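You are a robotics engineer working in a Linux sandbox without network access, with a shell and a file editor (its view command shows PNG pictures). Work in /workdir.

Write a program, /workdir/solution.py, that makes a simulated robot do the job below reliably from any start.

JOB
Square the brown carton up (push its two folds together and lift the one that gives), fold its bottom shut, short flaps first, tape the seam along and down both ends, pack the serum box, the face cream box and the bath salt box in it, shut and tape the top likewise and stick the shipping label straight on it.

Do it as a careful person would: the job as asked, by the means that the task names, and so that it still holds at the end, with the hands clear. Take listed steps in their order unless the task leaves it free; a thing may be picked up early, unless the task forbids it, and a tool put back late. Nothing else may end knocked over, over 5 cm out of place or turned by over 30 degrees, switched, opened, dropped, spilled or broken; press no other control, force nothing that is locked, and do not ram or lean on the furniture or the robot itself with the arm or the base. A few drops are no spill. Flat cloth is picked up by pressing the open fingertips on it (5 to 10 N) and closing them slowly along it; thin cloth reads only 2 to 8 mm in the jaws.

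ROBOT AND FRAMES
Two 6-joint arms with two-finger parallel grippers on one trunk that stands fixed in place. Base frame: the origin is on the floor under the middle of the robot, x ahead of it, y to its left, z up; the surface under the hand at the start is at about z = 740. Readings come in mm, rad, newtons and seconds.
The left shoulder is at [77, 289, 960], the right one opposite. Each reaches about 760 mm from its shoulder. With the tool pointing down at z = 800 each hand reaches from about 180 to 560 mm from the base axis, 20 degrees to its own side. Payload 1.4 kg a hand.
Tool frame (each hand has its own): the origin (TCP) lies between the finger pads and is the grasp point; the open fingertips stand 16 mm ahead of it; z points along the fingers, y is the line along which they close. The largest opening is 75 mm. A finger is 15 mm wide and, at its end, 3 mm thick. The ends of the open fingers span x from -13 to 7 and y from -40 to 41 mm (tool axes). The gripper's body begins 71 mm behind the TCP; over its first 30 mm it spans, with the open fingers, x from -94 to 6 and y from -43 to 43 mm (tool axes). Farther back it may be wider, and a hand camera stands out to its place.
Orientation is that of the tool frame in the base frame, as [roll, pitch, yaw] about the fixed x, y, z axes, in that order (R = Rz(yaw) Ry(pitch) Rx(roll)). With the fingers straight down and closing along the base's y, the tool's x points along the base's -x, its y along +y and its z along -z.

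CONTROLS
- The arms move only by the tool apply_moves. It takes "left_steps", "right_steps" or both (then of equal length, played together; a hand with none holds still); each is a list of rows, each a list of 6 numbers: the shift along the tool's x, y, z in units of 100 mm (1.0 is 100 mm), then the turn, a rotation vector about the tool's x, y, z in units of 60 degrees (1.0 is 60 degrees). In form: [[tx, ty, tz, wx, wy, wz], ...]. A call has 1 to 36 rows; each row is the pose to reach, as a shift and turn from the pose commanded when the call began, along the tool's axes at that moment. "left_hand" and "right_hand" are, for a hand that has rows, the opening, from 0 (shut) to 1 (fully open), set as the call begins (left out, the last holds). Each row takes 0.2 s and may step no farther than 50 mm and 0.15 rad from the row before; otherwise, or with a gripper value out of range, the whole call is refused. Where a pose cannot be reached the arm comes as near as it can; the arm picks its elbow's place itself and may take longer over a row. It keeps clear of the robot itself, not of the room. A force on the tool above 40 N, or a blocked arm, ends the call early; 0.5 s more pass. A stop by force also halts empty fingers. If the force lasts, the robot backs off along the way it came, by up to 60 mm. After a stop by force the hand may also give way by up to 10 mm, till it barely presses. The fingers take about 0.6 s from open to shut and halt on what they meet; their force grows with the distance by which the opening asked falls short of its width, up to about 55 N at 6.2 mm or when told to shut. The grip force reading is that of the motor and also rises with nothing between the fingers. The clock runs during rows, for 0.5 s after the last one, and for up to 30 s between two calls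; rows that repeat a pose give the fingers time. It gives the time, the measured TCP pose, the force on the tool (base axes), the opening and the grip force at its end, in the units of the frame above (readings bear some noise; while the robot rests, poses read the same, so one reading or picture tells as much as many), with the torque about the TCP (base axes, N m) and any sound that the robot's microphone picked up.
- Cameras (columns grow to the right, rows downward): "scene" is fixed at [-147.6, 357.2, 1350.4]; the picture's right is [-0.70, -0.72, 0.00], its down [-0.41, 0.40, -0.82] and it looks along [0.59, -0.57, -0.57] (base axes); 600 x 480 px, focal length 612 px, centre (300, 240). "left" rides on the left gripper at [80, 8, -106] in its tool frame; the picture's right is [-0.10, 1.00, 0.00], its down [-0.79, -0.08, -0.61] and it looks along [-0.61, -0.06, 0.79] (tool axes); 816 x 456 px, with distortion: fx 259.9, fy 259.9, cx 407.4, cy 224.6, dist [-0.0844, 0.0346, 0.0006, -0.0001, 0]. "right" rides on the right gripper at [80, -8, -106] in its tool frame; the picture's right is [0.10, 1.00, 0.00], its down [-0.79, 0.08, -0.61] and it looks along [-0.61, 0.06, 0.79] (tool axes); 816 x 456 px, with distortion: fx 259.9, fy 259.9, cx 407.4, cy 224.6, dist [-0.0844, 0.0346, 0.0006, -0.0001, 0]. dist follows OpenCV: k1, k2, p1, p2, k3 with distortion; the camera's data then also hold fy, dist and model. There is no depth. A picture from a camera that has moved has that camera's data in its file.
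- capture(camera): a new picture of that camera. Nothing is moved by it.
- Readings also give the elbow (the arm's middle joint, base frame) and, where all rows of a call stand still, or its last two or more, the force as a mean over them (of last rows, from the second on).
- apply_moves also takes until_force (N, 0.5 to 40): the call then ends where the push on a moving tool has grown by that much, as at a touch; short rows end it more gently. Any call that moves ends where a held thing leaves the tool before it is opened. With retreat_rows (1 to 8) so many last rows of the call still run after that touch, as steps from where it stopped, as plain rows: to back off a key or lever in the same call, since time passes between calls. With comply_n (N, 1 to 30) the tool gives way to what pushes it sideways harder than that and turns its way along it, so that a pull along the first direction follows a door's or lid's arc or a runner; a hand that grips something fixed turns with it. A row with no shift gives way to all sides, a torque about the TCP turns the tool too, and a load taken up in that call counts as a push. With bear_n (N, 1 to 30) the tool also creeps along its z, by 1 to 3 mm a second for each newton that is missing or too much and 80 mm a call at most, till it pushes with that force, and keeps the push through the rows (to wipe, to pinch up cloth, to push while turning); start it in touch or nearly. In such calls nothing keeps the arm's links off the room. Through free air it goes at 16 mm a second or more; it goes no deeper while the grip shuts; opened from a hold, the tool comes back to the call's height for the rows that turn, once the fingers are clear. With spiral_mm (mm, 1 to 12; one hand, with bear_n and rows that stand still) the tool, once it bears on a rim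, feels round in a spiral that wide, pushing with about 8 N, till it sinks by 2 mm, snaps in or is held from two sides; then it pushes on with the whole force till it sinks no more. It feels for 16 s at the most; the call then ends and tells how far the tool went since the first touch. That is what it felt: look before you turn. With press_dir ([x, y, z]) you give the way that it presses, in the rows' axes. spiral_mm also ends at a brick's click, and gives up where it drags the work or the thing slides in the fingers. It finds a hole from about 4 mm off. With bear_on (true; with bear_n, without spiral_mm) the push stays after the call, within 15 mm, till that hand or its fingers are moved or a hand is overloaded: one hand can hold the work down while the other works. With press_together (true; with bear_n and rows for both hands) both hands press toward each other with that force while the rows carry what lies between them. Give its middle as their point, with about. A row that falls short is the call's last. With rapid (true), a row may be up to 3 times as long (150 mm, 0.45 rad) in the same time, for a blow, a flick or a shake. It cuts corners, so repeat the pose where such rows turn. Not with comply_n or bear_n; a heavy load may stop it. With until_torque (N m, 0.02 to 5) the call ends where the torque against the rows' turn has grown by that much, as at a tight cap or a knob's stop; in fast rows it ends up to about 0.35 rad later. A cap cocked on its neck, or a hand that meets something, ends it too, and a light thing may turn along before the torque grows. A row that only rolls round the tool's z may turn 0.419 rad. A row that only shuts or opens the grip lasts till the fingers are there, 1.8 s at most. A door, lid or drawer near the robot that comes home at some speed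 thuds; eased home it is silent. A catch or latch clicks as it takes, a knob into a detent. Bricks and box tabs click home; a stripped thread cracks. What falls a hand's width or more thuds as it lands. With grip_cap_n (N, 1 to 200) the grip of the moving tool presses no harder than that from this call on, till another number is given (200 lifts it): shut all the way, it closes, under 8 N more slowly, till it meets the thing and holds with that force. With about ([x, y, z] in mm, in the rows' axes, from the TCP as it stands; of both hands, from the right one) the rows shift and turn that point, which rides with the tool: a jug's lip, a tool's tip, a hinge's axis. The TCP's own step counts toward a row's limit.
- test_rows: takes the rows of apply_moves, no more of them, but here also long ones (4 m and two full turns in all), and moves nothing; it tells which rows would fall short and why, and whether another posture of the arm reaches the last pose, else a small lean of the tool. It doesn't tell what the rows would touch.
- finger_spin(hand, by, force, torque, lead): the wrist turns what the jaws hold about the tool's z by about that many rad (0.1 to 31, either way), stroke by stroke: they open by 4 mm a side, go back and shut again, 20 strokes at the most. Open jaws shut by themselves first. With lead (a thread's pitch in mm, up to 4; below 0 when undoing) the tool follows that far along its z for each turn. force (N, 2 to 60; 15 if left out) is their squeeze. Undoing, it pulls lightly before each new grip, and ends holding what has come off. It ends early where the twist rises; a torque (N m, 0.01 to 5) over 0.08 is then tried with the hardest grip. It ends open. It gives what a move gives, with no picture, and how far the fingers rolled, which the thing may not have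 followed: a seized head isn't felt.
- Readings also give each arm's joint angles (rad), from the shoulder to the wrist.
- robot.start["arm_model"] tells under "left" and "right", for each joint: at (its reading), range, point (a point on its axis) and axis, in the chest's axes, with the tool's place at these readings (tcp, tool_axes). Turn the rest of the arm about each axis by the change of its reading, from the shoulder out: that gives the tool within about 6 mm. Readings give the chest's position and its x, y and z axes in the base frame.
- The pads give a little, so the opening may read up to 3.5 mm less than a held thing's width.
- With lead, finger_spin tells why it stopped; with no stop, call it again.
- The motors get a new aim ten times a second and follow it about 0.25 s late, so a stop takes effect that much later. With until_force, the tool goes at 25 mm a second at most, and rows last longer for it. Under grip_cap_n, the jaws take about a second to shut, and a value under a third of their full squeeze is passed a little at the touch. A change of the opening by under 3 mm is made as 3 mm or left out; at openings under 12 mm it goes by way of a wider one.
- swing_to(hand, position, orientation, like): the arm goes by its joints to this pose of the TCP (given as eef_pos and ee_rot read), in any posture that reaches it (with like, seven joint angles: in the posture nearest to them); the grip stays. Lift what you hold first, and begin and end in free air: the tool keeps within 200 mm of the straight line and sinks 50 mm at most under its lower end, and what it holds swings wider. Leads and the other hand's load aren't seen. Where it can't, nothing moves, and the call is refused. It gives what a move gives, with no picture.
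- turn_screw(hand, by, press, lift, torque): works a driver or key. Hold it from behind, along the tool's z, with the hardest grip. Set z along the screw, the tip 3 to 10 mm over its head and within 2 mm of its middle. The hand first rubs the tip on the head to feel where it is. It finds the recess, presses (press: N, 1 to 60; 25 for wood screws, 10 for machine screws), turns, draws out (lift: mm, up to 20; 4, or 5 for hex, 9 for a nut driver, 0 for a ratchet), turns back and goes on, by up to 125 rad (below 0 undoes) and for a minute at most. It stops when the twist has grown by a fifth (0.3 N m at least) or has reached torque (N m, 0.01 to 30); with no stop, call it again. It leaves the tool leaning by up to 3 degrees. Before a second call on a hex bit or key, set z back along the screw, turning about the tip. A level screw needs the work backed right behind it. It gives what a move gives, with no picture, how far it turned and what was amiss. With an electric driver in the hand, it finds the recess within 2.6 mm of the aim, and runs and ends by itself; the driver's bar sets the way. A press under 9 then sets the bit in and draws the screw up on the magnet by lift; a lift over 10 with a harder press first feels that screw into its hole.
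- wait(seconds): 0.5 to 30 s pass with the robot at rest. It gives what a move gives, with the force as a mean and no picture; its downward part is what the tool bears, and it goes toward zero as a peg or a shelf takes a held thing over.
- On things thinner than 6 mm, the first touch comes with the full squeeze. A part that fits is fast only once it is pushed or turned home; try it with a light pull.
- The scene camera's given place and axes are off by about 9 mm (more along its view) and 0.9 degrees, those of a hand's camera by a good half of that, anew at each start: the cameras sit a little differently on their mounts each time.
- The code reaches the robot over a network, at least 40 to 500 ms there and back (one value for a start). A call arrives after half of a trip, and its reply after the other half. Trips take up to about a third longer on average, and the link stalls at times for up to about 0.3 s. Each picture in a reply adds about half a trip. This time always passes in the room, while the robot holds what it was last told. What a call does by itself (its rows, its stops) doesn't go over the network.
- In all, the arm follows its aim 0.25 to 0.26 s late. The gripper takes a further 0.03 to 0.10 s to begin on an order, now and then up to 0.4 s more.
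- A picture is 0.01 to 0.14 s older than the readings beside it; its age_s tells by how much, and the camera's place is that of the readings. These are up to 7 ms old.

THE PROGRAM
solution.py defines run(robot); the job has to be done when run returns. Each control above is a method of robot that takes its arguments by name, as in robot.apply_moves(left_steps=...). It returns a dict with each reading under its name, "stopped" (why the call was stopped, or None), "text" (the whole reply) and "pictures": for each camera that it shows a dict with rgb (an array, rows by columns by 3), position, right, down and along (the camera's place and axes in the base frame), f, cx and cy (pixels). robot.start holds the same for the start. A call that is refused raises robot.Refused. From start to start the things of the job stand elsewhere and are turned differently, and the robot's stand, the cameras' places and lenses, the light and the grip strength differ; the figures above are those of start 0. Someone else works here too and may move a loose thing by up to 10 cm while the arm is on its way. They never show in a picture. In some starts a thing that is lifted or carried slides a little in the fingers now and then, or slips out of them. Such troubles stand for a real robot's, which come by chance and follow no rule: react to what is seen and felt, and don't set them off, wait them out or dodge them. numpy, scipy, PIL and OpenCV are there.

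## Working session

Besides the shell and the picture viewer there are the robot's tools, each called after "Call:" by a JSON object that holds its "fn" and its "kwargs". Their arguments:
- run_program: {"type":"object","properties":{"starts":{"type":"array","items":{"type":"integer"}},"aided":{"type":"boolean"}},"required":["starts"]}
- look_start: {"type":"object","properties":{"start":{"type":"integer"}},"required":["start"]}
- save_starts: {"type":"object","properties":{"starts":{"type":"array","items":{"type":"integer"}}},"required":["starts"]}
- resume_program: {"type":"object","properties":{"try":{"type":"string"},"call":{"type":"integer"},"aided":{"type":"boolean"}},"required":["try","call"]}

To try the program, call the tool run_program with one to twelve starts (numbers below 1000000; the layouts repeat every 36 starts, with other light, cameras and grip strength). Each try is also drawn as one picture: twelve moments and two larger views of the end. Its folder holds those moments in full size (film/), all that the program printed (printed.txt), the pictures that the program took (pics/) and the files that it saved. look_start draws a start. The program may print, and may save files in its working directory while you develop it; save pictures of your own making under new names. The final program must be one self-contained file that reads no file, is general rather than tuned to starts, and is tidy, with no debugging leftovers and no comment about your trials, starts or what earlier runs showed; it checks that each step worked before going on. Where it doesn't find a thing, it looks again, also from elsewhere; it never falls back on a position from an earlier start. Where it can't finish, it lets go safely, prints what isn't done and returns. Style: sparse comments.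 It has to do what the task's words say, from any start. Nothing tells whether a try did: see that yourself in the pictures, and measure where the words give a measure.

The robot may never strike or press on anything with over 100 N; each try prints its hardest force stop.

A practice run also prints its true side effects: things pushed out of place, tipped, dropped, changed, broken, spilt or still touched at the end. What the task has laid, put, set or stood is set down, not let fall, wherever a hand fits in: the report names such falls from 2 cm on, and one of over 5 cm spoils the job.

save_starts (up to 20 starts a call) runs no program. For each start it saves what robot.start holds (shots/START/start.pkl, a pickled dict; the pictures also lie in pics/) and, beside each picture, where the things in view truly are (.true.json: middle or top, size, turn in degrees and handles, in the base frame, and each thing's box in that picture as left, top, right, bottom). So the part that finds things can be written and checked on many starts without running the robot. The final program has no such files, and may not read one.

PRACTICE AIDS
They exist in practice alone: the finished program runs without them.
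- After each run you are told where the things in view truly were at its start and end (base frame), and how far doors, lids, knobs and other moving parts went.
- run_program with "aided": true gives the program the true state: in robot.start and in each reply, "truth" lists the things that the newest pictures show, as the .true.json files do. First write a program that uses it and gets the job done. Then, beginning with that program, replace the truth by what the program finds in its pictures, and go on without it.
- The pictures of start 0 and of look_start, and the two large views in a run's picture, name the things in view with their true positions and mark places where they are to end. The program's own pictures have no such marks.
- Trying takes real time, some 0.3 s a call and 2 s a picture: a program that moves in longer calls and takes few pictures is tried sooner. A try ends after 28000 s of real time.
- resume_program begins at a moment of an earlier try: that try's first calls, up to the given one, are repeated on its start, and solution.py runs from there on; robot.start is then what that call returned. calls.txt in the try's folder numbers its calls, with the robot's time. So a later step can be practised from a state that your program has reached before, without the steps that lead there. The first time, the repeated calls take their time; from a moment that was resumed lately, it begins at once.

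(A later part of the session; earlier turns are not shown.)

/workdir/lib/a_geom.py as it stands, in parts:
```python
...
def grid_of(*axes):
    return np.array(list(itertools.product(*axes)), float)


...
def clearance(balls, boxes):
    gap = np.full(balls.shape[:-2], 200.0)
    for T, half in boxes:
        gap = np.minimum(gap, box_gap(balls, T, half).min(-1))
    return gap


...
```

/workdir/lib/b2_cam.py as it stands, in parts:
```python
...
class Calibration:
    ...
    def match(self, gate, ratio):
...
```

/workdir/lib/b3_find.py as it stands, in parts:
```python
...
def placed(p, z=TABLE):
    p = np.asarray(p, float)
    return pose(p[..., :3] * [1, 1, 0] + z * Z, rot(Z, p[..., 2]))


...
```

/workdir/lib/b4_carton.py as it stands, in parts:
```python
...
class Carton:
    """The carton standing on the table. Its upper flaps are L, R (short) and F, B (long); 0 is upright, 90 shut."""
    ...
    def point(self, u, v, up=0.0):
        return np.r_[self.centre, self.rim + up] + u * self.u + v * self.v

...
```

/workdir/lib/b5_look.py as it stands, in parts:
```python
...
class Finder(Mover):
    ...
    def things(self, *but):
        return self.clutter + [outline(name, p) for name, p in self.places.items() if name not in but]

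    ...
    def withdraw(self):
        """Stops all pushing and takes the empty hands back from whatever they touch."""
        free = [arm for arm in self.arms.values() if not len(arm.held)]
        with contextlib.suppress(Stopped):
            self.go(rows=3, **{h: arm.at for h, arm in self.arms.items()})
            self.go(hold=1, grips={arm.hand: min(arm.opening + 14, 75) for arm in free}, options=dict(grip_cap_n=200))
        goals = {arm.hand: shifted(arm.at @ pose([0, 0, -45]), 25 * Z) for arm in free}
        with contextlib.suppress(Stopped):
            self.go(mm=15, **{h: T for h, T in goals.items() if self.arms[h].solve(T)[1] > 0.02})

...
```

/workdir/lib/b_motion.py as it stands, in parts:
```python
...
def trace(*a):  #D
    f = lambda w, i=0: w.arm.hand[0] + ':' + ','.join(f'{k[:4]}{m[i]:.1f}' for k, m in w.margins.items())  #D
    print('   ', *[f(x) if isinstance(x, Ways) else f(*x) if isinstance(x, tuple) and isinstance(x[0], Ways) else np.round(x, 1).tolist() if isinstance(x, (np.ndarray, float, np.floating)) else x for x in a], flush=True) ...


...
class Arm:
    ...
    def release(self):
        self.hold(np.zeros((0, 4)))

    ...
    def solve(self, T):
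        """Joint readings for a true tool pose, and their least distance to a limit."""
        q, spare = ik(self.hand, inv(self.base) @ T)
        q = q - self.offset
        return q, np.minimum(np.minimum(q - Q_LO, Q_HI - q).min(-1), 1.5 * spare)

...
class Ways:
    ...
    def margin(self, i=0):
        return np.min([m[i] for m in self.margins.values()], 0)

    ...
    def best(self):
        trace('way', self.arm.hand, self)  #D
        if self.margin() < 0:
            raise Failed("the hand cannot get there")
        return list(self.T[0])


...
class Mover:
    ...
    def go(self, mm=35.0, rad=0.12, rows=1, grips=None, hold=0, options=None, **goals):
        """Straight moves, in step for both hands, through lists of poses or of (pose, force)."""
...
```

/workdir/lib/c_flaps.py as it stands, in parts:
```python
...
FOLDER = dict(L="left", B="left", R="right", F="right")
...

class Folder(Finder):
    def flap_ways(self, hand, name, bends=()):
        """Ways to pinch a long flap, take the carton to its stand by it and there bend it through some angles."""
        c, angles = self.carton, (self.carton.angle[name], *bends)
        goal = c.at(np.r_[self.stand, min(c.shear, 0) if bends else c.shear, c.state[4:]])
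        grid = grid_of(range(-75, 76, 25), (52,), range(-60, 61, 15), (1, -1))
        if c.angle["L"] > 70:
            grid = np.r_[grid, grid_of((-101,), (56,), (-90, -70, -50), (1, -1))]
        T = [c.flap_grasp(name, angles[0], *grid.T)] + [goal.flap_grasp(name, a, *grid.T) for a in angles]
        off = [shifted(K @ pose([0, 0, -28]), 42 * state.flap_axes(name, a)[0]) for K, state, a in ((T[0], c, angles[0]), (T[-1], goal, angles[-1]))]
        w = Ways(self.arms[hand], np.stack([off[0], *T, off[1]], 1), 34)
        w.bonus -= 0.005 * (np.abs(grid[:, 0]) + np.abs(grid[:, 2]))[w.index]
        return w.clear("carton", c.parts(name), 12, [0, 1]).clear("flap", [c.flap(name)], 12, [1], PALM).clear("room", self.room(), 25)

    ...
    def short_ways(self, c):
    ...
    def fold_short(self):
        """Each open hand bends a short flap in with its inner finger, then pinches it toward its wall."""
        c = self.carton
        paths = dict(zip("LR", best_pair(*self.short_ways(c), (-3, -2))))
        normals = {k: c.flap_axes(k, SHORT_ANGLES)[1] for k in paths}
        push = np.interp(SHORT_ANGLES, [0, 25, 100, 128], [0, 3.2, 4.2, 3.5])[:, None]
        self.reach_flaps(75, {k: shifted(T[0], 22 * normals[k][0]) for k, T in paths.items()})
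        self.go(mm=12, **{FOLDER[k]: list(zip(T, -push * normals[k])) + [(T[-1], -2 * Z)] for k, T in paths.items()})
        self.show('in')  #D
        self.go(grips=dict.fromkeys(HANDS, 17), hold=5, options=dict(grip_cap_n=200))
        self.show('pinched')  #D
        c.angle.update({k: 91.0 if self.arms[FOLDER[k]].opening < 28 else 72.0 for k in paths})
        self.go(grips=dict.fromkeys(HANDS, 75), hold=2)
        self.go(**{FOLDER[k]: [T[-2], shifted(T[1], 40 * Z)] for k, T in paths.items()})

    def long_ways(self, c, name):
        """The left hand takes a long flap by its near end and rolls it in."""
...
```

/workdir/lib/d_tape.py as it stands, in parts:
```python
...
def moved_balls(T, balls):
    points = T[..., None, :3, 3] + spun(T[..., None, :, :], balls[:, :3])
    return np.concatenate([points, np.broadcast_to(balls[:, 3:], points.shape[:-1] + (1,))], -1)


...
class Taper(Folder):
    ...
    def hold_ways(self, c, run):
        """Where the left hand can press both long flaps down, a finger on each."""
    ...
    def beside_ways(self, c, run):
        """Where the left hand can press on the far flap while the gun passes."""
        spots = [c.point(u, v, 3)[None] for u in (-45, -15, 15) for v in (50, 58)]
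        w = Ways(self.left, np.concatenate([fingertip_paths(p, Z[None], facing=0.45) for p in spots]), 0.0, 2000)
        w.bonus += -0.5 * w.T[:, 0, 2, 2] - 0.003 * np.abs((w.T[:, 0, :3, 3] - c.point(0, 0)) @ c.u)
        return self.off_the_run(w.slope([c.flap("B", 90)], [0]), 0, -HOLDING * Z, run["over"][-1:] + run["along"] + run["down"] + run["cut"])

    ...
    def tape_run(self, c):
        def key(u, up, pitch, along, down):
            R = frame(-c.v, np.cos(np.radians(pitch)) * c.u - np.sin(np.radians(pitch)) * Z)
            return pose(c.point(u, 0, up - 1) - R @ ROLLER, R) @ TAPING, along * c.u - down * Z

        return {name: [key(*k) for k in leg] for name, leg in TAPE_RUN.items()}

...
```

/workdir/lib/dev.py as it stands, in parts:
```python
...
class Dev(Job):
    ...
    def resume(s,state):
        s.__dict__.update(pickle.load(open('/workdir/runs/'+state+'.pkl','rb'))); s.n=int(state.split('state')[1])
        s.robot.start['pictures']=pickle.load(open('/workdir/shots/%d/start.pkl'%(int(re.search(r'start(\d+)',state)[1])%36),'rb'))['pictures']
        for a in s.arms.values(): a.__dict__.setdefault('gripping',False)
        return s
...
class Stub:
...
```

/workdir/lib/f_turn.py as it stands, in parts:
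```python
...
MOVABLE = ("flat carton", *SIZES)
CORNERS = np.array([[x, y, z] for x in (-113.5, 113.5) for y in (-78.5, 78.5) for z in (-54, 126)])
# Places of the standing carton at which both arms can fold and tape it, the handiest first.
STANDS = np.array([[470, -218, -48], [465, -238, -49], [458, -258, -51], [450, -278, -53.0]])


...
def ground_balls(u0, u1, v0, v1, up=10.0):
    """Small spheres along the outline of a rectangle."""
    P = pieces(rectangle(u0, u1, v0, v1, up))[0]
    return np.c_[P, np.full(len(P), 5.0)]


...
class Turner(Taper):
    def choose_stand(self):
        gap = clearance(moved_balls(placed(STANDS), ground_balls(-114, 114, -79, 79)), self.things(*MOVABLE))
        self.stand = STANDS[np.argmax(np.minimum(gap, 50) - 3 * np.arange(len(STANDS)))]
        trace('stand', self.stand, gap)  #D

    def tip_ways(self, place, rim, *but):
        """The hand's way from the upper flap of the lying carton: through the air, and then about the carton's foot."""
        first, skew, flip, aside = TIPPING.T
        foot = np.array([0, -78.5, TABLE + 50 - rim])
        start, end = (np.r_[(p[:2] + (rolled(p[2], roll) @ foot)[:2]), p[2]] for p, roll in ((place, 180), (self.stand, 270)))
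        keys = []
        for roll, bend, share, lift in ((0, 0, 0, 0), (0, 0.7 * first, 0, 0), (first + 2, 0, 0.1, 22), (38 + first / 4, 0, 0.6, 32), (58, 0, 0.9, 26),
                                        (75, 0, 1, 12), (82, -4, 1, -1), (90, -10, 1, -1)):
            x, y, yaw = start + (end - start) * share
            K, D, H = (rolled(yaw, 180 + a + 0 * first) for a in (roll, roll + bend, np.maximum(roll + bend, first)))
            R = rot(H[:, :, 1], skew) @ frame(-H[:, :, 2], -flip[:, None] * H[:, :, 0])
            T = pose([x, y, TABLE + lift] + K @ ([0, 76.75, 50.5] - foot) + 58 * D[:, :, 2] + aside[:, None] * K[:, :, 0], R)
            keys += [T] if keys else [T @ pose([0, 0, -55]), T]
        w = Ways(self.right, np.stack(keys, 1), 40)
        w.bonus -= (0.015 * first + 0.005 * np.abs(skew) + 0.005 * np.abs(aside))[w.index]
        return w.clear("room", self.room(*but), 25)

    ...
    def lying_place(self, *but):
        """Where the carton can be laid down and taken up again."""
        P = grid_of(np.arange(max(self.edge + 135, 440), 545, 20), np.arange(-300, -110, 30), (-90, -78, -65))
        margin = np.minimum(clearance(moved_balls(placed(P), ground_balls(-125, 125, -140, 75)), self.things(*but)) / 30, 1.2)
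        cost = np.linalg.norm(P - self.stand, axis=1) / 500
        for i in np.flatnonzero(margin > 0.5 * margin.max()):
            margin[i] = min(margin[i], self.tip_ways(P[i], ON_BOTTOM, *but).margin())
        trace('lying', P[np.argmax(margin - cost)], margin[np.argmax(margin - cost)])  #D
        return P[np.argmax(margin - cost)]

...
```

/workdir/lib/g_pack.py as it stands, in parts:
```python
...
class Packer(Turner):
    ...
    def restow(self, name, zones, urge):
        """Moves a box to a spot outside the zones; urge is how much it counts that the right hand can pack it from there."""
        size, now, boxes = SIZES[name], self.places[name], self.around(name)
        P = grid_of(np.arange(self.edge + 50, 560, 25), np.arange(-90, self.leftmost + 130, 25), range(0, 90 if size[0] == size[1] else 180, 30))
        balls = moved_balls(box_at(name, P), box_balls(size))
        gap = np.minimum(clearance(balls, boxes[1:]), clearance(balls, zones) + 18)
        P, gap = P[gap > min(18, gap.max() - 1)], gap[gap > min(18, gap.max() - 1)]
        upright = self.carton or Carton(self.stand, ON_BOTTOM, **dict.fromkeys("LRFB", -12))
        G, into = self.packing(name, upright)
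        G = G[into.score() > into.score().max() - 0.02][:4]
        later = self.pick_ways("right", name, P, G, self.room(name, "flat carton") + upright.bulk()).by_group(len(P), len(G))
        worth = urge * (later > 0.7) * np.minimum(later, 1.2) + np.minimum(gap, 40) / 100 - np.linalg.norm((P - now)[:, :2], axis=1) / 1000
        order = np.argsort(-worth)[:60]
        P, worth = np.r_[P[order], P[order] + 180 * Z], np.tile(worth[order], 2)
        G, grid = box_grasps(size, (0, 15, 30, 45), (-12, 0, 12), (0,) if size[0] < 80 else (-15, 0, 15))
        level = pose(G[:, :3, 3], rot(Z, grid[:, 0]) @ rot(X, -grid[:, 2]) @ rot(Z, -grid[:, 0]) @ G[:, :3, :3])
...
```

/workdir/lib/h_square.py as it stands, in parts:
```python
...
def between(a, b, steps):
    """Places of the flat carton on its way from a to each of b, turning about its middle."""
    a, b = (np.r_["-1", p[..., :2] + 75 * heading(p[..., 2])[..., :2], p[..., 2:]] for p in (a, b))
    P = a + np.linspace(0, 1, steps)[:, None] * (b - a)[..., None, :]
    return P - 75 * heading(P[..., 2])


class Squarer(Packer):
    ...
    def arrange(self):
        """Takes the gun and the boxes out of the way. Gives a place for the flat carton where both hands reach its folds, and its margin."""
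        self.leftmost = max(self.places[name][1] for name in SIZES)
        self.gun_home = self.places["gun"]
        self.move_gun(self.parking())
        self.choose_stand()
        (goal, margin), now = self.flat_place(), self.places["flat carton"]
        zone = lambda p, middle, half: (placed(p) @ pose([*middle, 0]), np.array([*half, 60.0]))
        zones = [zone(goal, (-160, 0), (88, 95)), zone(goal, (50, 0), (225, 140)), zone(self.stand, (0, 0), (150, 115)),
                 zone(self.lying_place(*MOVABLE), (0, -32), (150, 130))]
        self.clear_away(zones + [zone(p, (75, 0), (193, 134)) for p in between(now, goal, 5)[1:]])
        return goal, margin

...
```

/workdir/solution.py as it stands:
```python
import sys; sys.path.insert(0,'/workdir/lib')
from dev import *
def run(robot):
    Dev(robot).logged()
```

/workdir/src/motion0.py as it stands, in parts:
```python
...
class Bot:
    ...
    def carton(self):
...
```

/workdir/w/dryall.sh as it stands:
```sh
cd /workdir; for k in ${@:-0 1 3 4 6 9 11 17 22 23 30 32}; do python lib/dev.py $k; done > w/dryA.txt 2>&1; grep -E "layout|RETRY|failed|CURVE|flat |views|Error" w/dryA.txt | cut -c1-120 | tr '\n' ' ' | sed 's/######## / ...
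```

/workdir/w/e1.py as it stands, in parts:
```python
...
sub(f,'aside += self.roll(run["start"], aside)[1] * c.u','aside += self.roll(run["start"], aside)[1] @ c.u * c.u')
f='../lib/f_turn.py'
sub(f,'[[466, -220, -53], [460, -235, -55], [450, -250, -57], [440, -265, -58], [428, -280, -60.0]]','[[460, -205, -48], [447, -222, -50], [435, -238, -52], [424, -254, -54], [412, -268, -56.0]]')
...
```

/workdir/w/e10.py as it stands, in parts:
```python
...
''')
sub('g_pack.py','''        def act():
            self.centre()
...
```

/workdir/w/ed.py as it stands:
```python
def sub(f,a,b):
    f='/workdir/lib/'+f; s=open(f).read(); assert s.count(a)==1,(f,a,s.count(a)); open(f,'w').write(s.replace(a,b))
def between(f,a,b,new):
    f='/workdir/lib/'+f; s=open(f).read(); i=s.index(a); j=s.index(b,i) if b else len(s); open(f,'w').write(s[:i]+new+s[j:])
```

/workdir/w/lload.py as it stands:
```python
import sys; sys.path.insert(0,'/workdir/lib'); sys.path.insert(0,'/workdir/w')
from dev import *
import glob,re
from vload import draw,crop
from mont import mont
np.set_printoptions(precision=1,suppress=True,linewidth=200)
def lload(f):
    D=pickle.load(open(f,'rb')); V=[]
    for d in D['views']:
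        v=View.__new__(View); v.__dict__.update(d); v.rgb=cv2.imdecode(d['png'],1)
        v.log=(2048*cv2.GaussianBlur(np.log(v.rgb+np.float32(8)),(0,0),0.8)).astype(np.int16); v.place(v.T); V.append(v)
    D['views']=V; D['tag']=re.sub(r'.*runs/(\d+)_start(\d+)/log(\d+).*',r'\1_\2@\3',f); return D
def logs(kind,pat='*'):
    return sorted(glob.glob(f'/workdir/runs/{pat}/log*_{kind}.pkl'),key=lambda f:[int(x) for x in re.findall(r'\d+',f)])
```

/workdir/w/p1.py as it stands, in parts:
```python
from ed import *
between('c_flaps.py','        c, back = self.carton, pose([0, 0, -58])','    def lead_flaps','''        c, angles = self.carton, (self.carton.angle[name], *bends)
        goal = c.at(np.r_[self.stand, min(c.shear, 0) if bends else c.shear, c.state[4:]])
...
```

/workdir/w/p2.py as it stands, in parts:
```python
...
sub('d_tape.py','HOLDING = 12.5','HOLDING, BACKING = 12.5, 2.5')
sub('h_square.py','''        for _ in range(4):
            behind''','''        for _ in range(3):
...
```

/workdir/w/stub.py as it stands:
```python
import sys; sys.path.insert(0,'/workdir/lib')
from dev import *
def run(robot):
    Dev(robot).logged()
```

```bash
cd /workdir/w; cat > t_stand.py <<'E'
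from lload import *
import b_motion, io, contextlib, time
def margins(j,p):
    j.stand=np.array(p,float); out={}
    for rim,t in ((ON_FLAPS,'b'),(ON_BOTTOM,'t')):
        c=j.carton=Carton(p,rim,L=0,R=0,F=0,B=0)
        out['sp'+t]=min(j.flap_ways(FOLDER[k],k,(-17,-35,-35,-12)).margin() for k in 'BF')
        c=Carton(p,rim,F=-10,B=-10); out['sh'+t]=min(w.margin() for w in j.short_ways(c))
        c=Carton(p,rim,L=90,R=90,F=-10,B=-10); w=j.long_ways(c,'B'); out['B'+t]=w.margin(); out['Bk'+t]=w.margins['trunk'][0]
        c=Carton(p,rim,L=90,R=90,F=-10,B=44); out['F'+t]=j.long_ways(c,'F').margin()
        c=Carton(p,rim,L=90,R=90,F=44,B=44); run=j.tape_run(c)
        out['run'+t]=j.right.solve(np.array([T for leg in run.values() for T,_ in leg]))[1].min()/.25
        out['ho'+t]=j.hold_ways(c,run).margin(); out['be'+t]=j.beside_ways(c,run).margin()
    return out
J=[]
for r in sys.argv[1].split(','):
    f=sorted(glob.glob(f'/workdir/runs/092_start{r}/state*.pkl'),key=lambda f:int(re.findall(r'\d+',f)[-1]))[0:3][-1]
    j=Dev(Stub()).resume(f[len('/workdir/runs/'):-4]); j.places={}; j.clutter=[]; j.apart=35.; J.append(j)
    for a in j.arms.values(): a.release()
hd=None
for p in eval(sys.argv[2]):
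    M=[margins(j,p) for j in J]
    if not hd: hd=print(' '*18,*[f'{k:>5}' for k in M[0]]) or 1
    print(f'{str(list(p)):18}',*[f'{min(m[k] for m in M):5.1f}' for k in M[0]],flush=True)
E
time python t_stand.py 5,9,11,0 "[(470,-218,-48),(485,-218,-48),(500,-218,-48),(470,-218,-55),(485,-218,-55),(485,-200,-48),(485,-240,-50),(485,-240,-56),(470,-240,-56),(450,-278,-53),(470,-278,-58)]"
```

```text
                     spb   shb    Bb   Bkb    Fb  runb   hob   beb   spt   sht    Bt   Bkt    Ft  runt   hot   bet
[470, -218, -48]     0.9   0.4   1.3   1.6   1.1   2.2   1.2   0.3   1.4   1.3  -0.0  -0.0   0.7   1.7   1.5   0.3
[485, -218, -48]     1.0  -0.4   1.4   2.6   1.1   2.0   0.7   0.4   0.9   1.0   0.8   0.9   0.8   1.8   2.6   0.3
[500, -218, -48]     1.0  -1.2   1.5   3.6   1.1   1.4   0.2   0.6   1.0   0.8   0.9   2.1   0.8   1.9   2.1   0.4
[470, -218, -55]     0.7   0.7   1.3   2.9   1.1   2.2   1.2  -1.0   1.0   1.4   0.7   0.8   0.8   2.2   1.5  -1.4
[485, -218, -55]     0.4   0.3   1.3   4.1   1.1   2.4   0.7  -0.8   1.0   1.4   0.8   2.0   0.8   2.4   2.6  -1.5
[485, -200, -48]     0.9  -0.4   1.3   2.6   1.1   2.3   1.5   0.2   1.3   1.0   0.6   0.7   0.7   2.0   1.7  -0.0
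[485, -240, -50]     0.9  -0.3   1.6   3.0   1.1   2.0  -0.2   0.5   1.0   0.8   1.0   1.4   0.9   1.7   1.6   0.3
[485, -240, -56]     0.5   0.3   1.5   4.5   1.1   2.4  -0.2  -0.4   0.5   0.9   0.9   2.8   1.0   2.2   1.6  -0.9
[470, -240, -56]     0.4   0.7   1.4   3.3   1.1   2.2   0.3  -0.3   1.0   1.3   0.9   1.2   0.9   2.1   2.1  -1.1
[450, -278, -53]     0.7   0.1   1.3   1.3   1.1   1.8  -0.8  -0.1   1.0   0.6  -0.2  -0.2   1.0   1.2   1.0  -0.1
[470, -278, -58]     0.2  -0.6   1.6   3.9   1.1   2.3  -1.4  -1.3   0.5   0.2   1.2   2.4   1.1   1.8   0.4  -1.5
real	0m18.523s
user	0m17.047s
sys	0m1.647s
```

```bash
cd /workdir/w; cat > t_stand2.py <<'E'
exec(open('t_stand.py').read().split('hd=None')[0])
for p in eval(sys.argv[2]):
  print(p)
  for j in J:
    j.stand=np.array(p,float)
    for rim in (ON_FLAPS,ON_BOTTOM):
        c=Carton(p,rim,L=90,R=90,F=44,B=44); run=j.tape_run(c)
        w=j.beside_ways(c,run); T=w.T[0,0]; d=put(T,TIP)-c.point(0,0)
        c2=Carton(p,rim,F=-10,B=-10)
        trace(rim,'beside',w,R0([d@c.u,d@c.v]),np.round(T[:3,2]@np.c_[c.u,c.v,Z],2)*10,'hold',j.hold_ways(c,run),'short',*j.short_ways(c2))
E
time python t_stand2.py 5,9,11,0 "[(470,-218,-48),(480,-225,-45)]"
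```

```text
(470, -218, -48)
    917.0 beside l:reac0.3,trun16.2,slop1.4,arm0.6,gun1.1,room7.2 [-45, 58] [6.0, -6.3, -5.0] hold l:reac1.2,trun12.5,arm3.6,gun3.7,room7.1 short l:reac1.2,trun9.6,flap1.5,room4.9 r:reac0.4,trun16.2,flap0.8,room5.4
    843.0 beside l:reac0.9,trun16.2,slop1.6,arm0.3,gun0.7,room4.2 [-45, 58] [6.0, -6.3, -5.0] hold l:reac1.5,trun11.5,arm2.7,gun3.4,room4.1 short l:reac1.5,trun7.0,flap1.8,room1.9 r:reac1.4,trun16.2,flap1.5,room2.1
    917.0 beside l:reac0.4,trun16.2,slop1.4,arm0.4,gun1.0,room7.2 [-45, 58] [6.0, -6.3, -5.0] hold l:reac1.3,trun11.5,arm3.5,gun3.7,room7.1 short l:reac1.4,trun9.6,flap1.5,room4.9 r:reac0.5,trun16.2,flap0.8,room5.4
    843.0 beside l:reac0.9,trun16.2,slop1.6,arm0.4,gun0.7,room4.2 [-45, 58] [6.0, -6.3, -5.0] hold l:reac1.6,trun10.8,arm2.5,gun3.4,room4.1 short l:reac1.3,trun6.8,flap1.8,room1.9 r:reac1.3,trun16.2,flap1.5,room2.1
    917.0 beside l:reac0.9,trun16.2,slop1.1,arm1.1,gun1.2,room5.4 [-45, 58] [6.0, -6.3, -5.0] hold l:reac1.2,trun12.3,arm3.4,gun3.7,room7.1 short l:reac1.3,trun9.5,flap1.5,room4.9 r:reac0.4,trun16.2,flap0.8,room5.4
    843.0 beside l:reac1.0,trun16.2,slop1.4,arm0.7,gun0.8,room4.2 [-45, 58] [6.0, -6.3, -5.0] hold l:reac1.5,trun11.6,arm2.3,gun3.4,room4.1 short l:reac1.7,trun5.7,flap1.8,room1.9 r:reac1.3,trun16.2,flap1.5,room2.1
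    917.0 beside l:reac1.4,trun16.2,slop1.6,arm2.0,gun0.9,room5.8 [-45, 58] [6.0, -6.3, -5.0] hold l:reac1.3,trun12.9,arm3.4,gun3.7,room7.1 short l:reac1.3,trun11.3,flap1.5,room4.9 r:reac0.9,trun16.2,flap1.0,room5.1
    843.0 beside l:reac1.8,trun16.2,slop1.6,arm1.6,gun0.9,room2.9 [-45, 58] [6.0, -6.3, -5.0] hold l:reac1.5,trun12.3,arm2.4,gun3.4,room4.1 short l:reac1.4,trun7.7,flap1.8,room1.9 r:reac1.5,trun16.2,flap1.8,room1.8
(480, -225, -45)
    917.0 beside l:reac2.3,trun16.2,slop1.7,arm1.1,gun1.1,room7.1 [-45, 58] [7.1, -5.0, -5.0] hold l:reac0.5,trun12.6,arm3.7,gun3.7,room7.1 short l:reac0.7,trun10.2,flap0.9,room4.8 r:reac-0.4,trun16.2,flap0.8,room5.4
    843.0 beside l:reac3.2,trun16.2,slop1.7,arm1.2,gun1.2,room4.2 [-45, 58] [7.1, -5.0, -5.0] hold l:reac2.4,trun11.0,arm3.9,gun3.7,room4.1 short l:reac1.4,trun7.4,flap1.5,room1.9 r:reac1.5,trun16.2,flap1.0,room2.1
    917.0 beside l:reac2.4,trun16.2,slop1.7,arm1.3,gun1.1,room7.1 [-45, 58] [7.1, -5.0, -5.0] hold l:reac0.7,trun11.7,arm3.6,gun3.7,room7.1 short l:reac0.9,trun10.2,flap0.9,room4.8 r:reac-0.3,trun16.2,flap0.8,room5.4
    843.0 beside l:reac1.0,trun16.2,slop1.8,arm1.0,gun1.2,room3.8 [-45, 58] [5.6, -6.6, -5.0] hold l:reac2.5,trun10.1,arm3.9,gun3.7,room4.1 short l:reac1.2,trun7.7,flap1.5,room1.9 r:reac1.4,trun16.2,flap1.0,room2.1
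    917.0 beside l:reac1.0,trun16.2,slop1.6,arm0.9,gun1.2,room5.8 [-45, 58] [5.6, -6.6, -5.0] hold l:reac0.6,trun12.4,arm3.4,gun3.7,room7.1 short l:reac0.8,trun10.0,flap0.9,room4.8 r:reac-0.4,trun16.2,flap0.8,room5.4
    843.0 beside l:reac0.9,trun16.2,slop1.8,arm1.2,gun1.2,room3.8 [-45, 58] [5.6, -6.6, -5.0] hold l:reac2.4,trun10.9,arm3.7,gun3.7,room4.1 short l:reac1.4,trun6.1,flap1.8,room1.9 r:reac1.4,trun16.2,flap1.0,room2.1
    917.0 beside l:reac0.9,trun16.2,slop1.6,arm2.9,gun1.2,room5.8 [-45, 58] [5.6, -6.6, -5.0] hold l:reac0.6,trun13.1,arm3.4,gun3.7,room7.1 short l:reac0.8,trun11.9,flap0.9,room4.8 r:reac0.2,trun16.2,flap0.8,room5.4
    843.0 beside l:reac1.3,trun16.2,slop1.6,arm2.4,gun1.2,room2.9 [-45, 58] [5.6, -6.6, -5.0] hold l:reac2.4,trun11.7,arm3.7,gun3.7,room4.1 short l:reac1.3,trun8.9,flap1.5,room1.9 r:reac1.2,trun16.2,flap1.5,room2.1
real	0m5.290s
user	0m4.843s
sys	0m0.639s
```

```bash
cd /workdir/w; cat > t_stand3.py <<'E'
exec(open('t_stand.py').read().split('hd=None')[0])
res=[]
for p in grid_of((455,468,481,494),(-260,-235,-210,-185),(-42,-45,-48)):
    M=[margins(j,p) for j in J]; m={k:min(x[k] for x in M) for k in M[0]}
    res.append((p,m))
for t in 'bt':
    K=[k for k in res[0][1] if k.endswith(t) and not k.startswith('Bk')]; print(' '*18,*[f'{k:>5}' for k in K])
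    for p,m in sorted(res,key=lambda r:-min(r[1][k] for k in K))[:12]: print(f'{str(R0(p)):18}',*[f'{m[k]:5.1f}' for k in K])
E
time python t_stand3.py 5,9,11,0; grep -h "stand " ../runs/092_*/log.txt; grep " stand " dryA.txt
```

```text
                     spb   shb    Bb    Fb  runb   hob   beb
[455, -210, -48]     0.9   0.8   0.8   1.1   2.3   2.0   0.8
[455, -235, -48]     0.9   0.7   0.7   1.1   2.0   0.9   0.6
[455, -185, -48]     0.7   0.8   0.7   0.9   2.2   1.4   0.5
[468, -235, -48]     1.0   0.4   1.5   1.1   2.0   0.5   0.6
[468, -210, -48]     0.9   0.5   1.3   1.1   2.3   1.6   0.4
[468, -185, -48]     0.9   0.5   1.1   1.0   2.4   2.6   0.3
[455, -235, -45]     0.9   0.6   0.3   1.1   1.7   0.8   0.9
[468, -210, -45]     0.9   0.2   1.0   1.1   2.1   1.5   0.9
[468, -185, -45]     1.2   0.2   1.0   1.0   2.4   2.6   0.8
[468, -235, -45]     0.9   0.2   1.0   1.1   1.7   0.4   1.2
[455, -210, -45]     1.0   0.7   0.2   1.0   2.0   1.9   1.2
[455, -185, -45]     1.1   0.7   0.0   0.9   2.3   1.3   0.9
                     spt   sht    Bt    Ft  runt   hot   bet
[494, -235, -45]     0.9   0.8   1.2   0.9   1.3   1.4   1.0
[494, -210, -45]     1.3   0.8   0.9   0.8   1.7   2.6   0.7
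[494, -210, -42]     1.3   0.6   0.6   0.7   1.4   2.5   1.3
[494, -235, -42]     0.9   0.5   0.8   0.9   1.0   1.3   1.3
[494, -185, -42]     1.3   0.6   0.5   0.6   1.7   2.0   0.9
[481, -260, -48]     1.0   0.4   1.1   1.0   1.2   0.8   0.7
[494, -235, -48]     1.0   0.7   1.1   1.0   1.6   1.5   0.4
[494, -260, -48]     1.0   0.4   1.3   1.1   1.3   0.4   0.5
[494, -185, -45]     1.3   0.8   0.6   0.7   2.0   2.0   0.3
[481, -235, -45]     1.3   1.0   0.3   0.8   1.2   1.9   1.1
[481, -235, -48]     0.9   1.0   0.9   0.8   1.5   1.9   0.3
[494, -210, -48]     0.9   1.0   0.9   0.8   2.0   2.6   0.3
    stand [470.0, -218.0, -48.0] [56.5, 63.6, 73.4, 84.4]
    stand [470.0, -218.0, -48.0] [63.6, 75.4, 76.2, 78.2]
    stand [470.0, -218.0, -48.0] [110.6, 119.0, 130.2, 142.6]
    stand [458.0, -258.0, -51.0] [26.4, 41.3, 57.2, 75.6]
    stand [470.0, -218.0, -48.0] [119.1, 136.4, 154.1, 172.9]
    stand [470.0, -218.0, -48.0] [97.9, 76.5, 54.2, 32.8]
    stand [470.0, -218.0, -48.0] [129.4, 110.4, 93.8, 81.0]
    stand [450.0, -278.0, -53.0] [-15.0, -11.1, -3.8, 16.3]
    stand [470.0, -218.0, -48.0] [60.2, 53.9, 31.0, 9.7]
    stand [470.0, -218.0, -48.0] [147.1, 163.3, 179.6, 188.4]
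    stand [470.0, -218.0, -48.0] [105.8, 85.0, 63.4, 44.3]
    stand [470.0, -218.0, -48.0] [80.9, 59.6, 38.0, 15.9]
    stand [470.0, -218.0, -48.0] [73.1, 80.5, 90.7, 102.0]
    stand [470.0, -218.0, -48.0] [141.0, 120.6, 101.1, 84.1]
    stand [470.0, -218.0, -48.0] [127.4, 144.8, 162.6, 181.5]
    stand [450.0, -278.0, -53.0] [-15.0, -0.6, 6.2, 25.6]
    stand [450.0, -278.0, -53.0] [5.0, 22.4, 41.8, 62.0]
    stand [470.0, -218.0, -48.0] [103.0, 82.7, 63.8, 48.4]
    stand [470.0, -218.0, -48.0] [56.7, 73.7, 90.4, 106.7]
    stand [470.0, -218.0, -48.0] [114.4, 123.0, 134.4, 147.0]
    stand [470.0, -218.0, -48.0] [138.6, 139.2, 141.7, 123.6]
    stand [458.0, -258.0, -51.0] [28.5, 43.7, 59.3, 77.4]
    stand [470.0, -218.0, -48.0] [96.7, 75.4, 53.3, 31.6]
    stand [470.0, -218.0, -48.0] [119.0, 101.1, 86.7, 75.2]
real	1m39.235s
user	1m31.607s
sys	0m7.804s
```

```bash
cd /workdir/w; grep -n "self.stand\b" ../lib/*.py | cut -c1-170; python - <<'E'
from ed import *
sub('f_turn.py','''# Places of the standing carton at which both arms can fold and tape it, the handiest first.
STANDS = np.array([[470, -218, -48], [465, -238, -49], [458, -258, -51], [450, -278, -53.0]])
''','''STANDS = grid_of((452, 462, 476, 490), (-210, -232, -254, -276), (-45, -48, -52))
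''')
between('f_turn.py','    def choose_stand(self):','    def tip_ways(','''    def best_stand(self, rim):
        """The place of the standing carton at which both arms fold and tape it best."""
        def margin(p):
            c = Carton(p, rim, F=-10, B=-10)
            run = self.tape_run(c)
            return min(w.margin() for w in (*self.short_ways(c), self.long_ways(c, "B"), self.hold_ways(c, run), self.beside_ways(c, run)))

        places, self.places = self.places, {name: p for name, p in self.places.items() if name not in MOVABLE}
        gap = clearance(moved_balls(placed(STANDS), ground_balls(-114, 114, -79, 79)), self.things()) / 45
        free = np.flatnonzero(gap > min(1, gap.max()) - 0.5)
        margins = np.minimum([margin(p) for p in STANDS[free]], gap[free])
        self.places = places
        trace('stand', rim, STANDS[free[margins.argmax()]], margins.max(), gap[free[margins.argmax()]])  #D
        return STANDS[free[margins.argmax()]]

''')
sub('f_turn.py','(self.stand, 270)','(self.stands[rim], 270)')
sub('f_turn.py','np.linalg.norm(P - self.stand, axis=1)','np.linalg.norm(P - self.stands[ON_BOTTOM], axis=1)')
sub('g_pack.py','Carton(self.stand, ON_BOTTOM,','Carton(self.stands[ON_BOTTOM], ON_BOTTOM,')
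sub('h_square.py','        self.choose_stand()\n','        self.stands = {rim: self.best_stand(rim) for rim in (ON_FLAPS, ON_BOTTOM)}\n')
sub('h_square.py','''zone(goal, (50, 0), (225, 140)), zone(self.stand, (0, 0), (150, 115)),
                 zone(self.lying_place(*MOVABLE), (0, -32), (150, 130))]
''','''zone(goal, (50, 0), (225, 140)), zone(self.lying_place(*MOVABLE), (0, -32), (150, 130))]
        zones += [zone(p, (0, 0), (150, 115)) for p in self.stands.values()]
''')
sub('c_flaps.py','''class Folder(Finder):
''','''class Folder(Finder):
    @property
    def stand(self):
        return self.stands[self.carton.rim]

''')
E
cd ..; sed -i 's/layout|RETRY|failed|CURVE|flat |views|Error/layout|RETRY|failed|CURVE|flat | stand |views|Error/' w/dryall.sh; time bash w/dryall.sh
```

```text
../lib/c_flaps.py:21:        goal = c.at(np.r_[self.stand, min(c.shear, 0) if bends else c.shear, c.state[4:]])
../lib/c_flaps.py:39:        self.carton.state = np.r_[self.stand, self.carton.state[3:]]
../lib/c_flaps.py:51:            off = strayed(self.carton.state, self.stand) + 1.5 * abs(self.carton.yaw - self.stand[2])
../lib/c_flaps.py:66:        self.carton.state = np.r_[self.stand, min(self.carton.shear, 5), self.carton.state[4:]]
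../lib/f_turn.py:41:        self.stand = STANDS[np.argmax(np.minimum(gap, 50) - 3 * np.arange(len(STANDS)))]
../lib/f_turn.py:42:        trace('stand', self.stand, gap)  #D
../lib/f_turn.py:48:        start, end = (np.r_[(p[:2] + (rolled(p[2], roll) @ foot)[:2]), p[2]] for p, roll in ((place, 180), (self.stand, 270)))
../lib/f_turn.py:71:        self.carton = Carton(self.stand, c.rim)
../lib/f_turn.py:79:        cost = np.linalg.norm(P - self.stand, axis=1) / 500
../lib/g_pack.py:69:        upright = self.carton or Carton(self.stand, ON_BOTTOM, **dict.fromkeys("LRFB", -12))
../lib/h_square.py:124:        zones = [zone(goal, (-160, 0), (88, 95)), zone(goal, (50, 0), (225, 140)), zone(self.stand, (0, 0), (150, 115)),

layout 0 stand 917 [452,-210,-48] 0.9 2 stand 843 [490,-232,-45] 1 1.2 flat [471,-199,-131] [463,-224,-74] 1.3 views 78 calls 249 t 736.6 
layout 1 stand 917 [452,-210,-48] 0.9 3.3 stand 843 [490,-210,-45] 1 2.8 flat [495,-163,-113] [497,-165,-77] 1.4 views 79 calls 258 t 747.4 
layout 3 stand 917 [452,-210,-48] 0.9 3 stand 843 [490,-232,-45] 1 2.9 flat [448,-308,-5] [447,-306,-74] 1.3 views 77 calls 239 t 715.5 
layout 4 stand 917 [452,-254,-45] 0.4 0.4 stand 843 [452,-276,-52] 0.5 0.5 flat [407,-317,-90] [414,-340,-77] 1 views 78 calls 248 t 729.5 
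layout 6 stand 917 [452,-232,-48] 0.6 0.6 stand 843 [476,-254,-45] 0.7 0.8 flat [420,-288,-68] [430,-299,-79] 1 views 77 calls 239 t 703.9 
layout 9 stand 917 [452,-210,-48] 0.9 2.5 stand 843 [490,-210,-45] 1 2.5 flat [519,-127,-79] [496,-148,-74] 1.2 views 79 calls 257 t 748.9 
layout 11 stand 917 [452,-210,-48] 0.9 1.4 stand 843 [490,-232,-45] 1 1.2 flat [468,-340,-116] [471,-332,-79] 1 views 78 calls 248 t 742.9 
layout 17 stand 917 [452,-210,-48] 0.9 2.9 stand 843 [490,-210,-45] 1 2 flat [457,-237,-59] [455,-240,-74] 1.3 views 79 calls 257 t 749.3 
layout 22 stand 917 [452,-210,-48] 0.9 3.5 stand 843 [490,-210,-45] 1 2.7 flat [469,-143,-54] [471,-140,-74] 1 views 76 calls 260 t 743.1 
layout 23 stand 917 [452,-232,-48] 0.9 1.1 stand 843 [476,-232,-45] 0.8 0.9 flat [335,-254,-57] [414,-299,-74] 1.1 views 78 calls 247 t 726.8 
layout 30 stand 917 [452,-210,-48] 0.9 2.3 stand 843 [490,-210,-45] 1 1.8 flat [394,-6,-91] [438,-132,-74] 1.3 views 79 calls 259 t 752.9 
layout 32 stand 917 [452,-210,-48] 0.9 2.9 stand 843 [490,-210,-45] 1 2.8 flat [552,-100,-108] [546,-124,-77] 1.4 views 80 calls 265 t 753 
real	6m52.597s
user	6m42.810s
sys	0m11.827s
```

```bash
cd /workdir; grep -hE "^   #" runs/09[12]_*/log.txt | sed -E 's/^   # [0-9]+ //; s/[0-9]+(\.[0-9]+)?/N/g' | cut -c1-230 | sort | uniq -c | sort -rn | head -40; grep -n -B3 -A3 "0.052" runs/092_start9/log.txt | cut -c1-330
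```

```text
     16 stopped in row N (left hand): the arm was blocked (hand on something outside); the commanded pose is now the measured one
     14  heard: snap
     11 stopped in row N (right hand): the held thing left the tool; the commanded pose is now the measured one
      8  heard: thud
      7 stopped in row N (right hand): the arm was blocked; the commanded pose is now the measured one the right forearm leant on something, up to N N
      7  left hand out of reach, approached as far as the arm can: row N (row N: the arm would meet the robot's body; short by N mm and N rad)
      5  the right forearm leant on something, up to N N
      3 stopped in row N (right hand): the force on the tool passed its limit at N N (the readings are from after the stop); the commanded pose is now the measured one
      3 stopped in row N (left hand): the held thing left the tool; the commanded pose is now the measured one
      3  right hand out of reach, approached as far as the arm can: row N (row N: the arm would meet the other arm; short by N mm and N rad)
      2  the left forearm leant on something, up to N N
      2  right hand out of reach, approached as far as the arm can: row N (row N: the arm would meet the robot's body; short by N mm and N rad)
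      2  left hand out of reach, approached as far as the arm can: row N (row N: the arm would meet the other arm; short by N mm and N rad)
      2  left hand out of reach, approached as far as the arm can: row N (row N: the arm can't take that pose from this posture; short by N mm and N rad)
      1 stopped in row N (right hand): the arm was blocked; the commanded pose is now the measured one
      1 stopped in row N (right hand): the arm was blocked (forearm on something outside); the commanded pose is now the measured one the right forearm leant on something, up to N N
      1 stopped (left hand): the held thing left the tool; the commanded pose is now the measured one
      1  left hand out of reach, approached as far as the arm can: row N (row N: the arm would meet the other arm; short by N mm and N rad) the right forearm leant on something, up to N N
      1  left hand out of reach, approached as far as the arm can: row N (row N: the arm would meet the other arm; short by N mm and N rad) right hand out of reach, approached as far as the arm can: row N (row N: the arm would meet the ot
      1  heard: thud, thud
75-[126] t=273.0 track Carton [468, -219, -48, 3, 4, -5, -11, -15] err [4, -2, 1, 0, 3, -5, 0, -3] 0.5 166 1
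76-[128] t=282.1 in | l p=[371,-162,894] e=[3,-2,7]/1 W=[0,0,-3] o=75.0 | r p=[513,-322,895] e=[1,0,4]/1 W=[0,-1,-3] o=75.0
77-[129] t=285.1 pinched | l p=[368,-160,891] e=[0,0,3]/1 W=[1,0,-3] o=15.9 | r p=[514,-321,888] e=[1,0,-3]/1 W=[0,0,-1] o=17.2
78:   # 130  left hand out of reach, approached as far as the arm can: row 1 (row 1: the arm can't take that pose from this posture; short by 0.0 mm and 0.052 rad)
79-    RETRY a pose is out of reach
80-    way left l:reac1.9,trun13.2,othe6.6,room5.2
81-    way right r:reac2.3,trun13.2,othe2.6,room5.7
--
208-[337] t=787.4 track Carton [477, -216, -46, -3, -13, -2, -12, -14] err [2, 0, 0, 0, 1, -1, 0, -2] 0.65 128 1
209-[339] t=799.2 in | l p=[388,-155,811] e=[2,-2,-3]/1 W=[-1,1,-1] o=75.0 | r p=[520,-325,818] e=[-4,0,3]/1 W=[1,0,-3] o=75.0
210-[340] t=801.8 pinched | l p=[385,-153,809] e=[0,0,-4]/1 W=[-1,1,-1] o=18.2 | r p=[522,-327,814] e=[-3,-3,-2]/1 W=[1,0,-2] o=15.3
211:   # 341  left hand out of reach, approached as far as the arm can: row 1 (row 1: the arm can't take that pose from this posture; short by 0.0 mm and 0.052 rad)
212-    RETRY a pose is out of reach
213-    way left l:reac1.8,trun13.2,othe5.2,room4.7
214-    way right r:reac1.8,trun6.7,othe3.1,room2.8
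--
293-    way left l:reac1.7,trun13.2,othe7.5,room5.1
294-    way right r:reac1.7,trun9.9,othe1.4,room1.8
295-[464] spot label 130 [611, 141, 35] err [5, 0, 0] [0.54, 40.0, 1.2]
296:   # 465  left hand out of reach, approached as far as the arm can: row 6 (row 6: the arm would meet the other arm; short by 4.0 mm and 0.0 rad) right hand out of reach, approached as far as the arm can: row 6 (row 6: the arm would meet the other arm; short by 11.0 mm and 0.052 rad)
297-    RETRY a pose is out of reach
298-   # 470  right hand out of reach, approached as far as the arm can: row 1 (row 1: the arm would meet the other arm; short by 10.0 mm and 0.0 rad)
299-    way left l:reac2.0,trun7.9,othe1.7,room4.0
```

```bash
cd /workdir/w; python - <<'E'
from ed import *
sub('c_flaps.py','''        self.go(grips=dict.fromkeys(HANDS, 75), hold=2)
        self.go(**{FOLDER[k]: [T[-2]''','''        with contextlib.suppress(Stopped):
            self.go(grips=dict.fromkeys(HANDS, 75), hold=2)
        self.go(**{FOLDER[k]: [T[-2]''')
E
sed -i 's/self\.apart\b/self.berth/g' ../lib/*.py; grep -n "berth" ../lib/*.py | cut -c1-140
cat > build.py <<'E'
"""lib/*.py -> one file (default /workdir/final.py)"""
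import re,sys,ast
order='a_geom b_motion b2_cam b3_find b4_carton b5_look c_flaps d_tape f_turn g_pack h_square i_label j_job'.split()
out='"""Squares up, folds, tapes, packs and labels a shipping carton with two arms and their hand cameras."""\n'
for f in order:
    L=[l for l in open(f'/workdir/lib/{f}.py').read().split('\n') if not l.endswith('#D') and not re.match(r'from \w+ import \*',l)]
    out+='\n'.join(L).strip('\n')+'\n\n\n'
out=out.rstrip('\n')+'\n'
out=re.sub(r'\n{4,}','\n\n\n',out)
ast.parse(out)
open(sys.argv[1] if len(sys.argv)>1 else '/workdir/final.py','w').write(out)
print(out.count('\n'),'lines', len(out),'chars')
E
python build.py; python -m pyflakes ../final.py 2>&1 | head; grep -n "trace\|self.show\|#D" ../final.py | head; cp stub.py ../solution.py
```

```text
../lib/b5_look.py:74:        w.margins["other"] = (ball_gap(arm.reckoned(arm.solve(w.prune(1500).T[:, 0])[0], 0.0), other) - self.berth) / 4
../lib/b_motion.py:191:        self.robot, self.heard, self.berth = robot, "", 35.0
../lib/b_motion.py:235:                self.berth += 12 * ("other arm" in reply["text"])
../lib/b_motion.py:294:            return B, gap if other is None else np.minimum(gap, ball_gap(own, other) - self.berth)
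../lib/b_motion.py:333:            if gap.min() < min(self.berth + 23, gap[0] - 2, gap[-1] - 2):
2376 lines 122977 chars
python3.13: No module named pyflakes
666:        return colour, self.shows(P, solids) & steep
```

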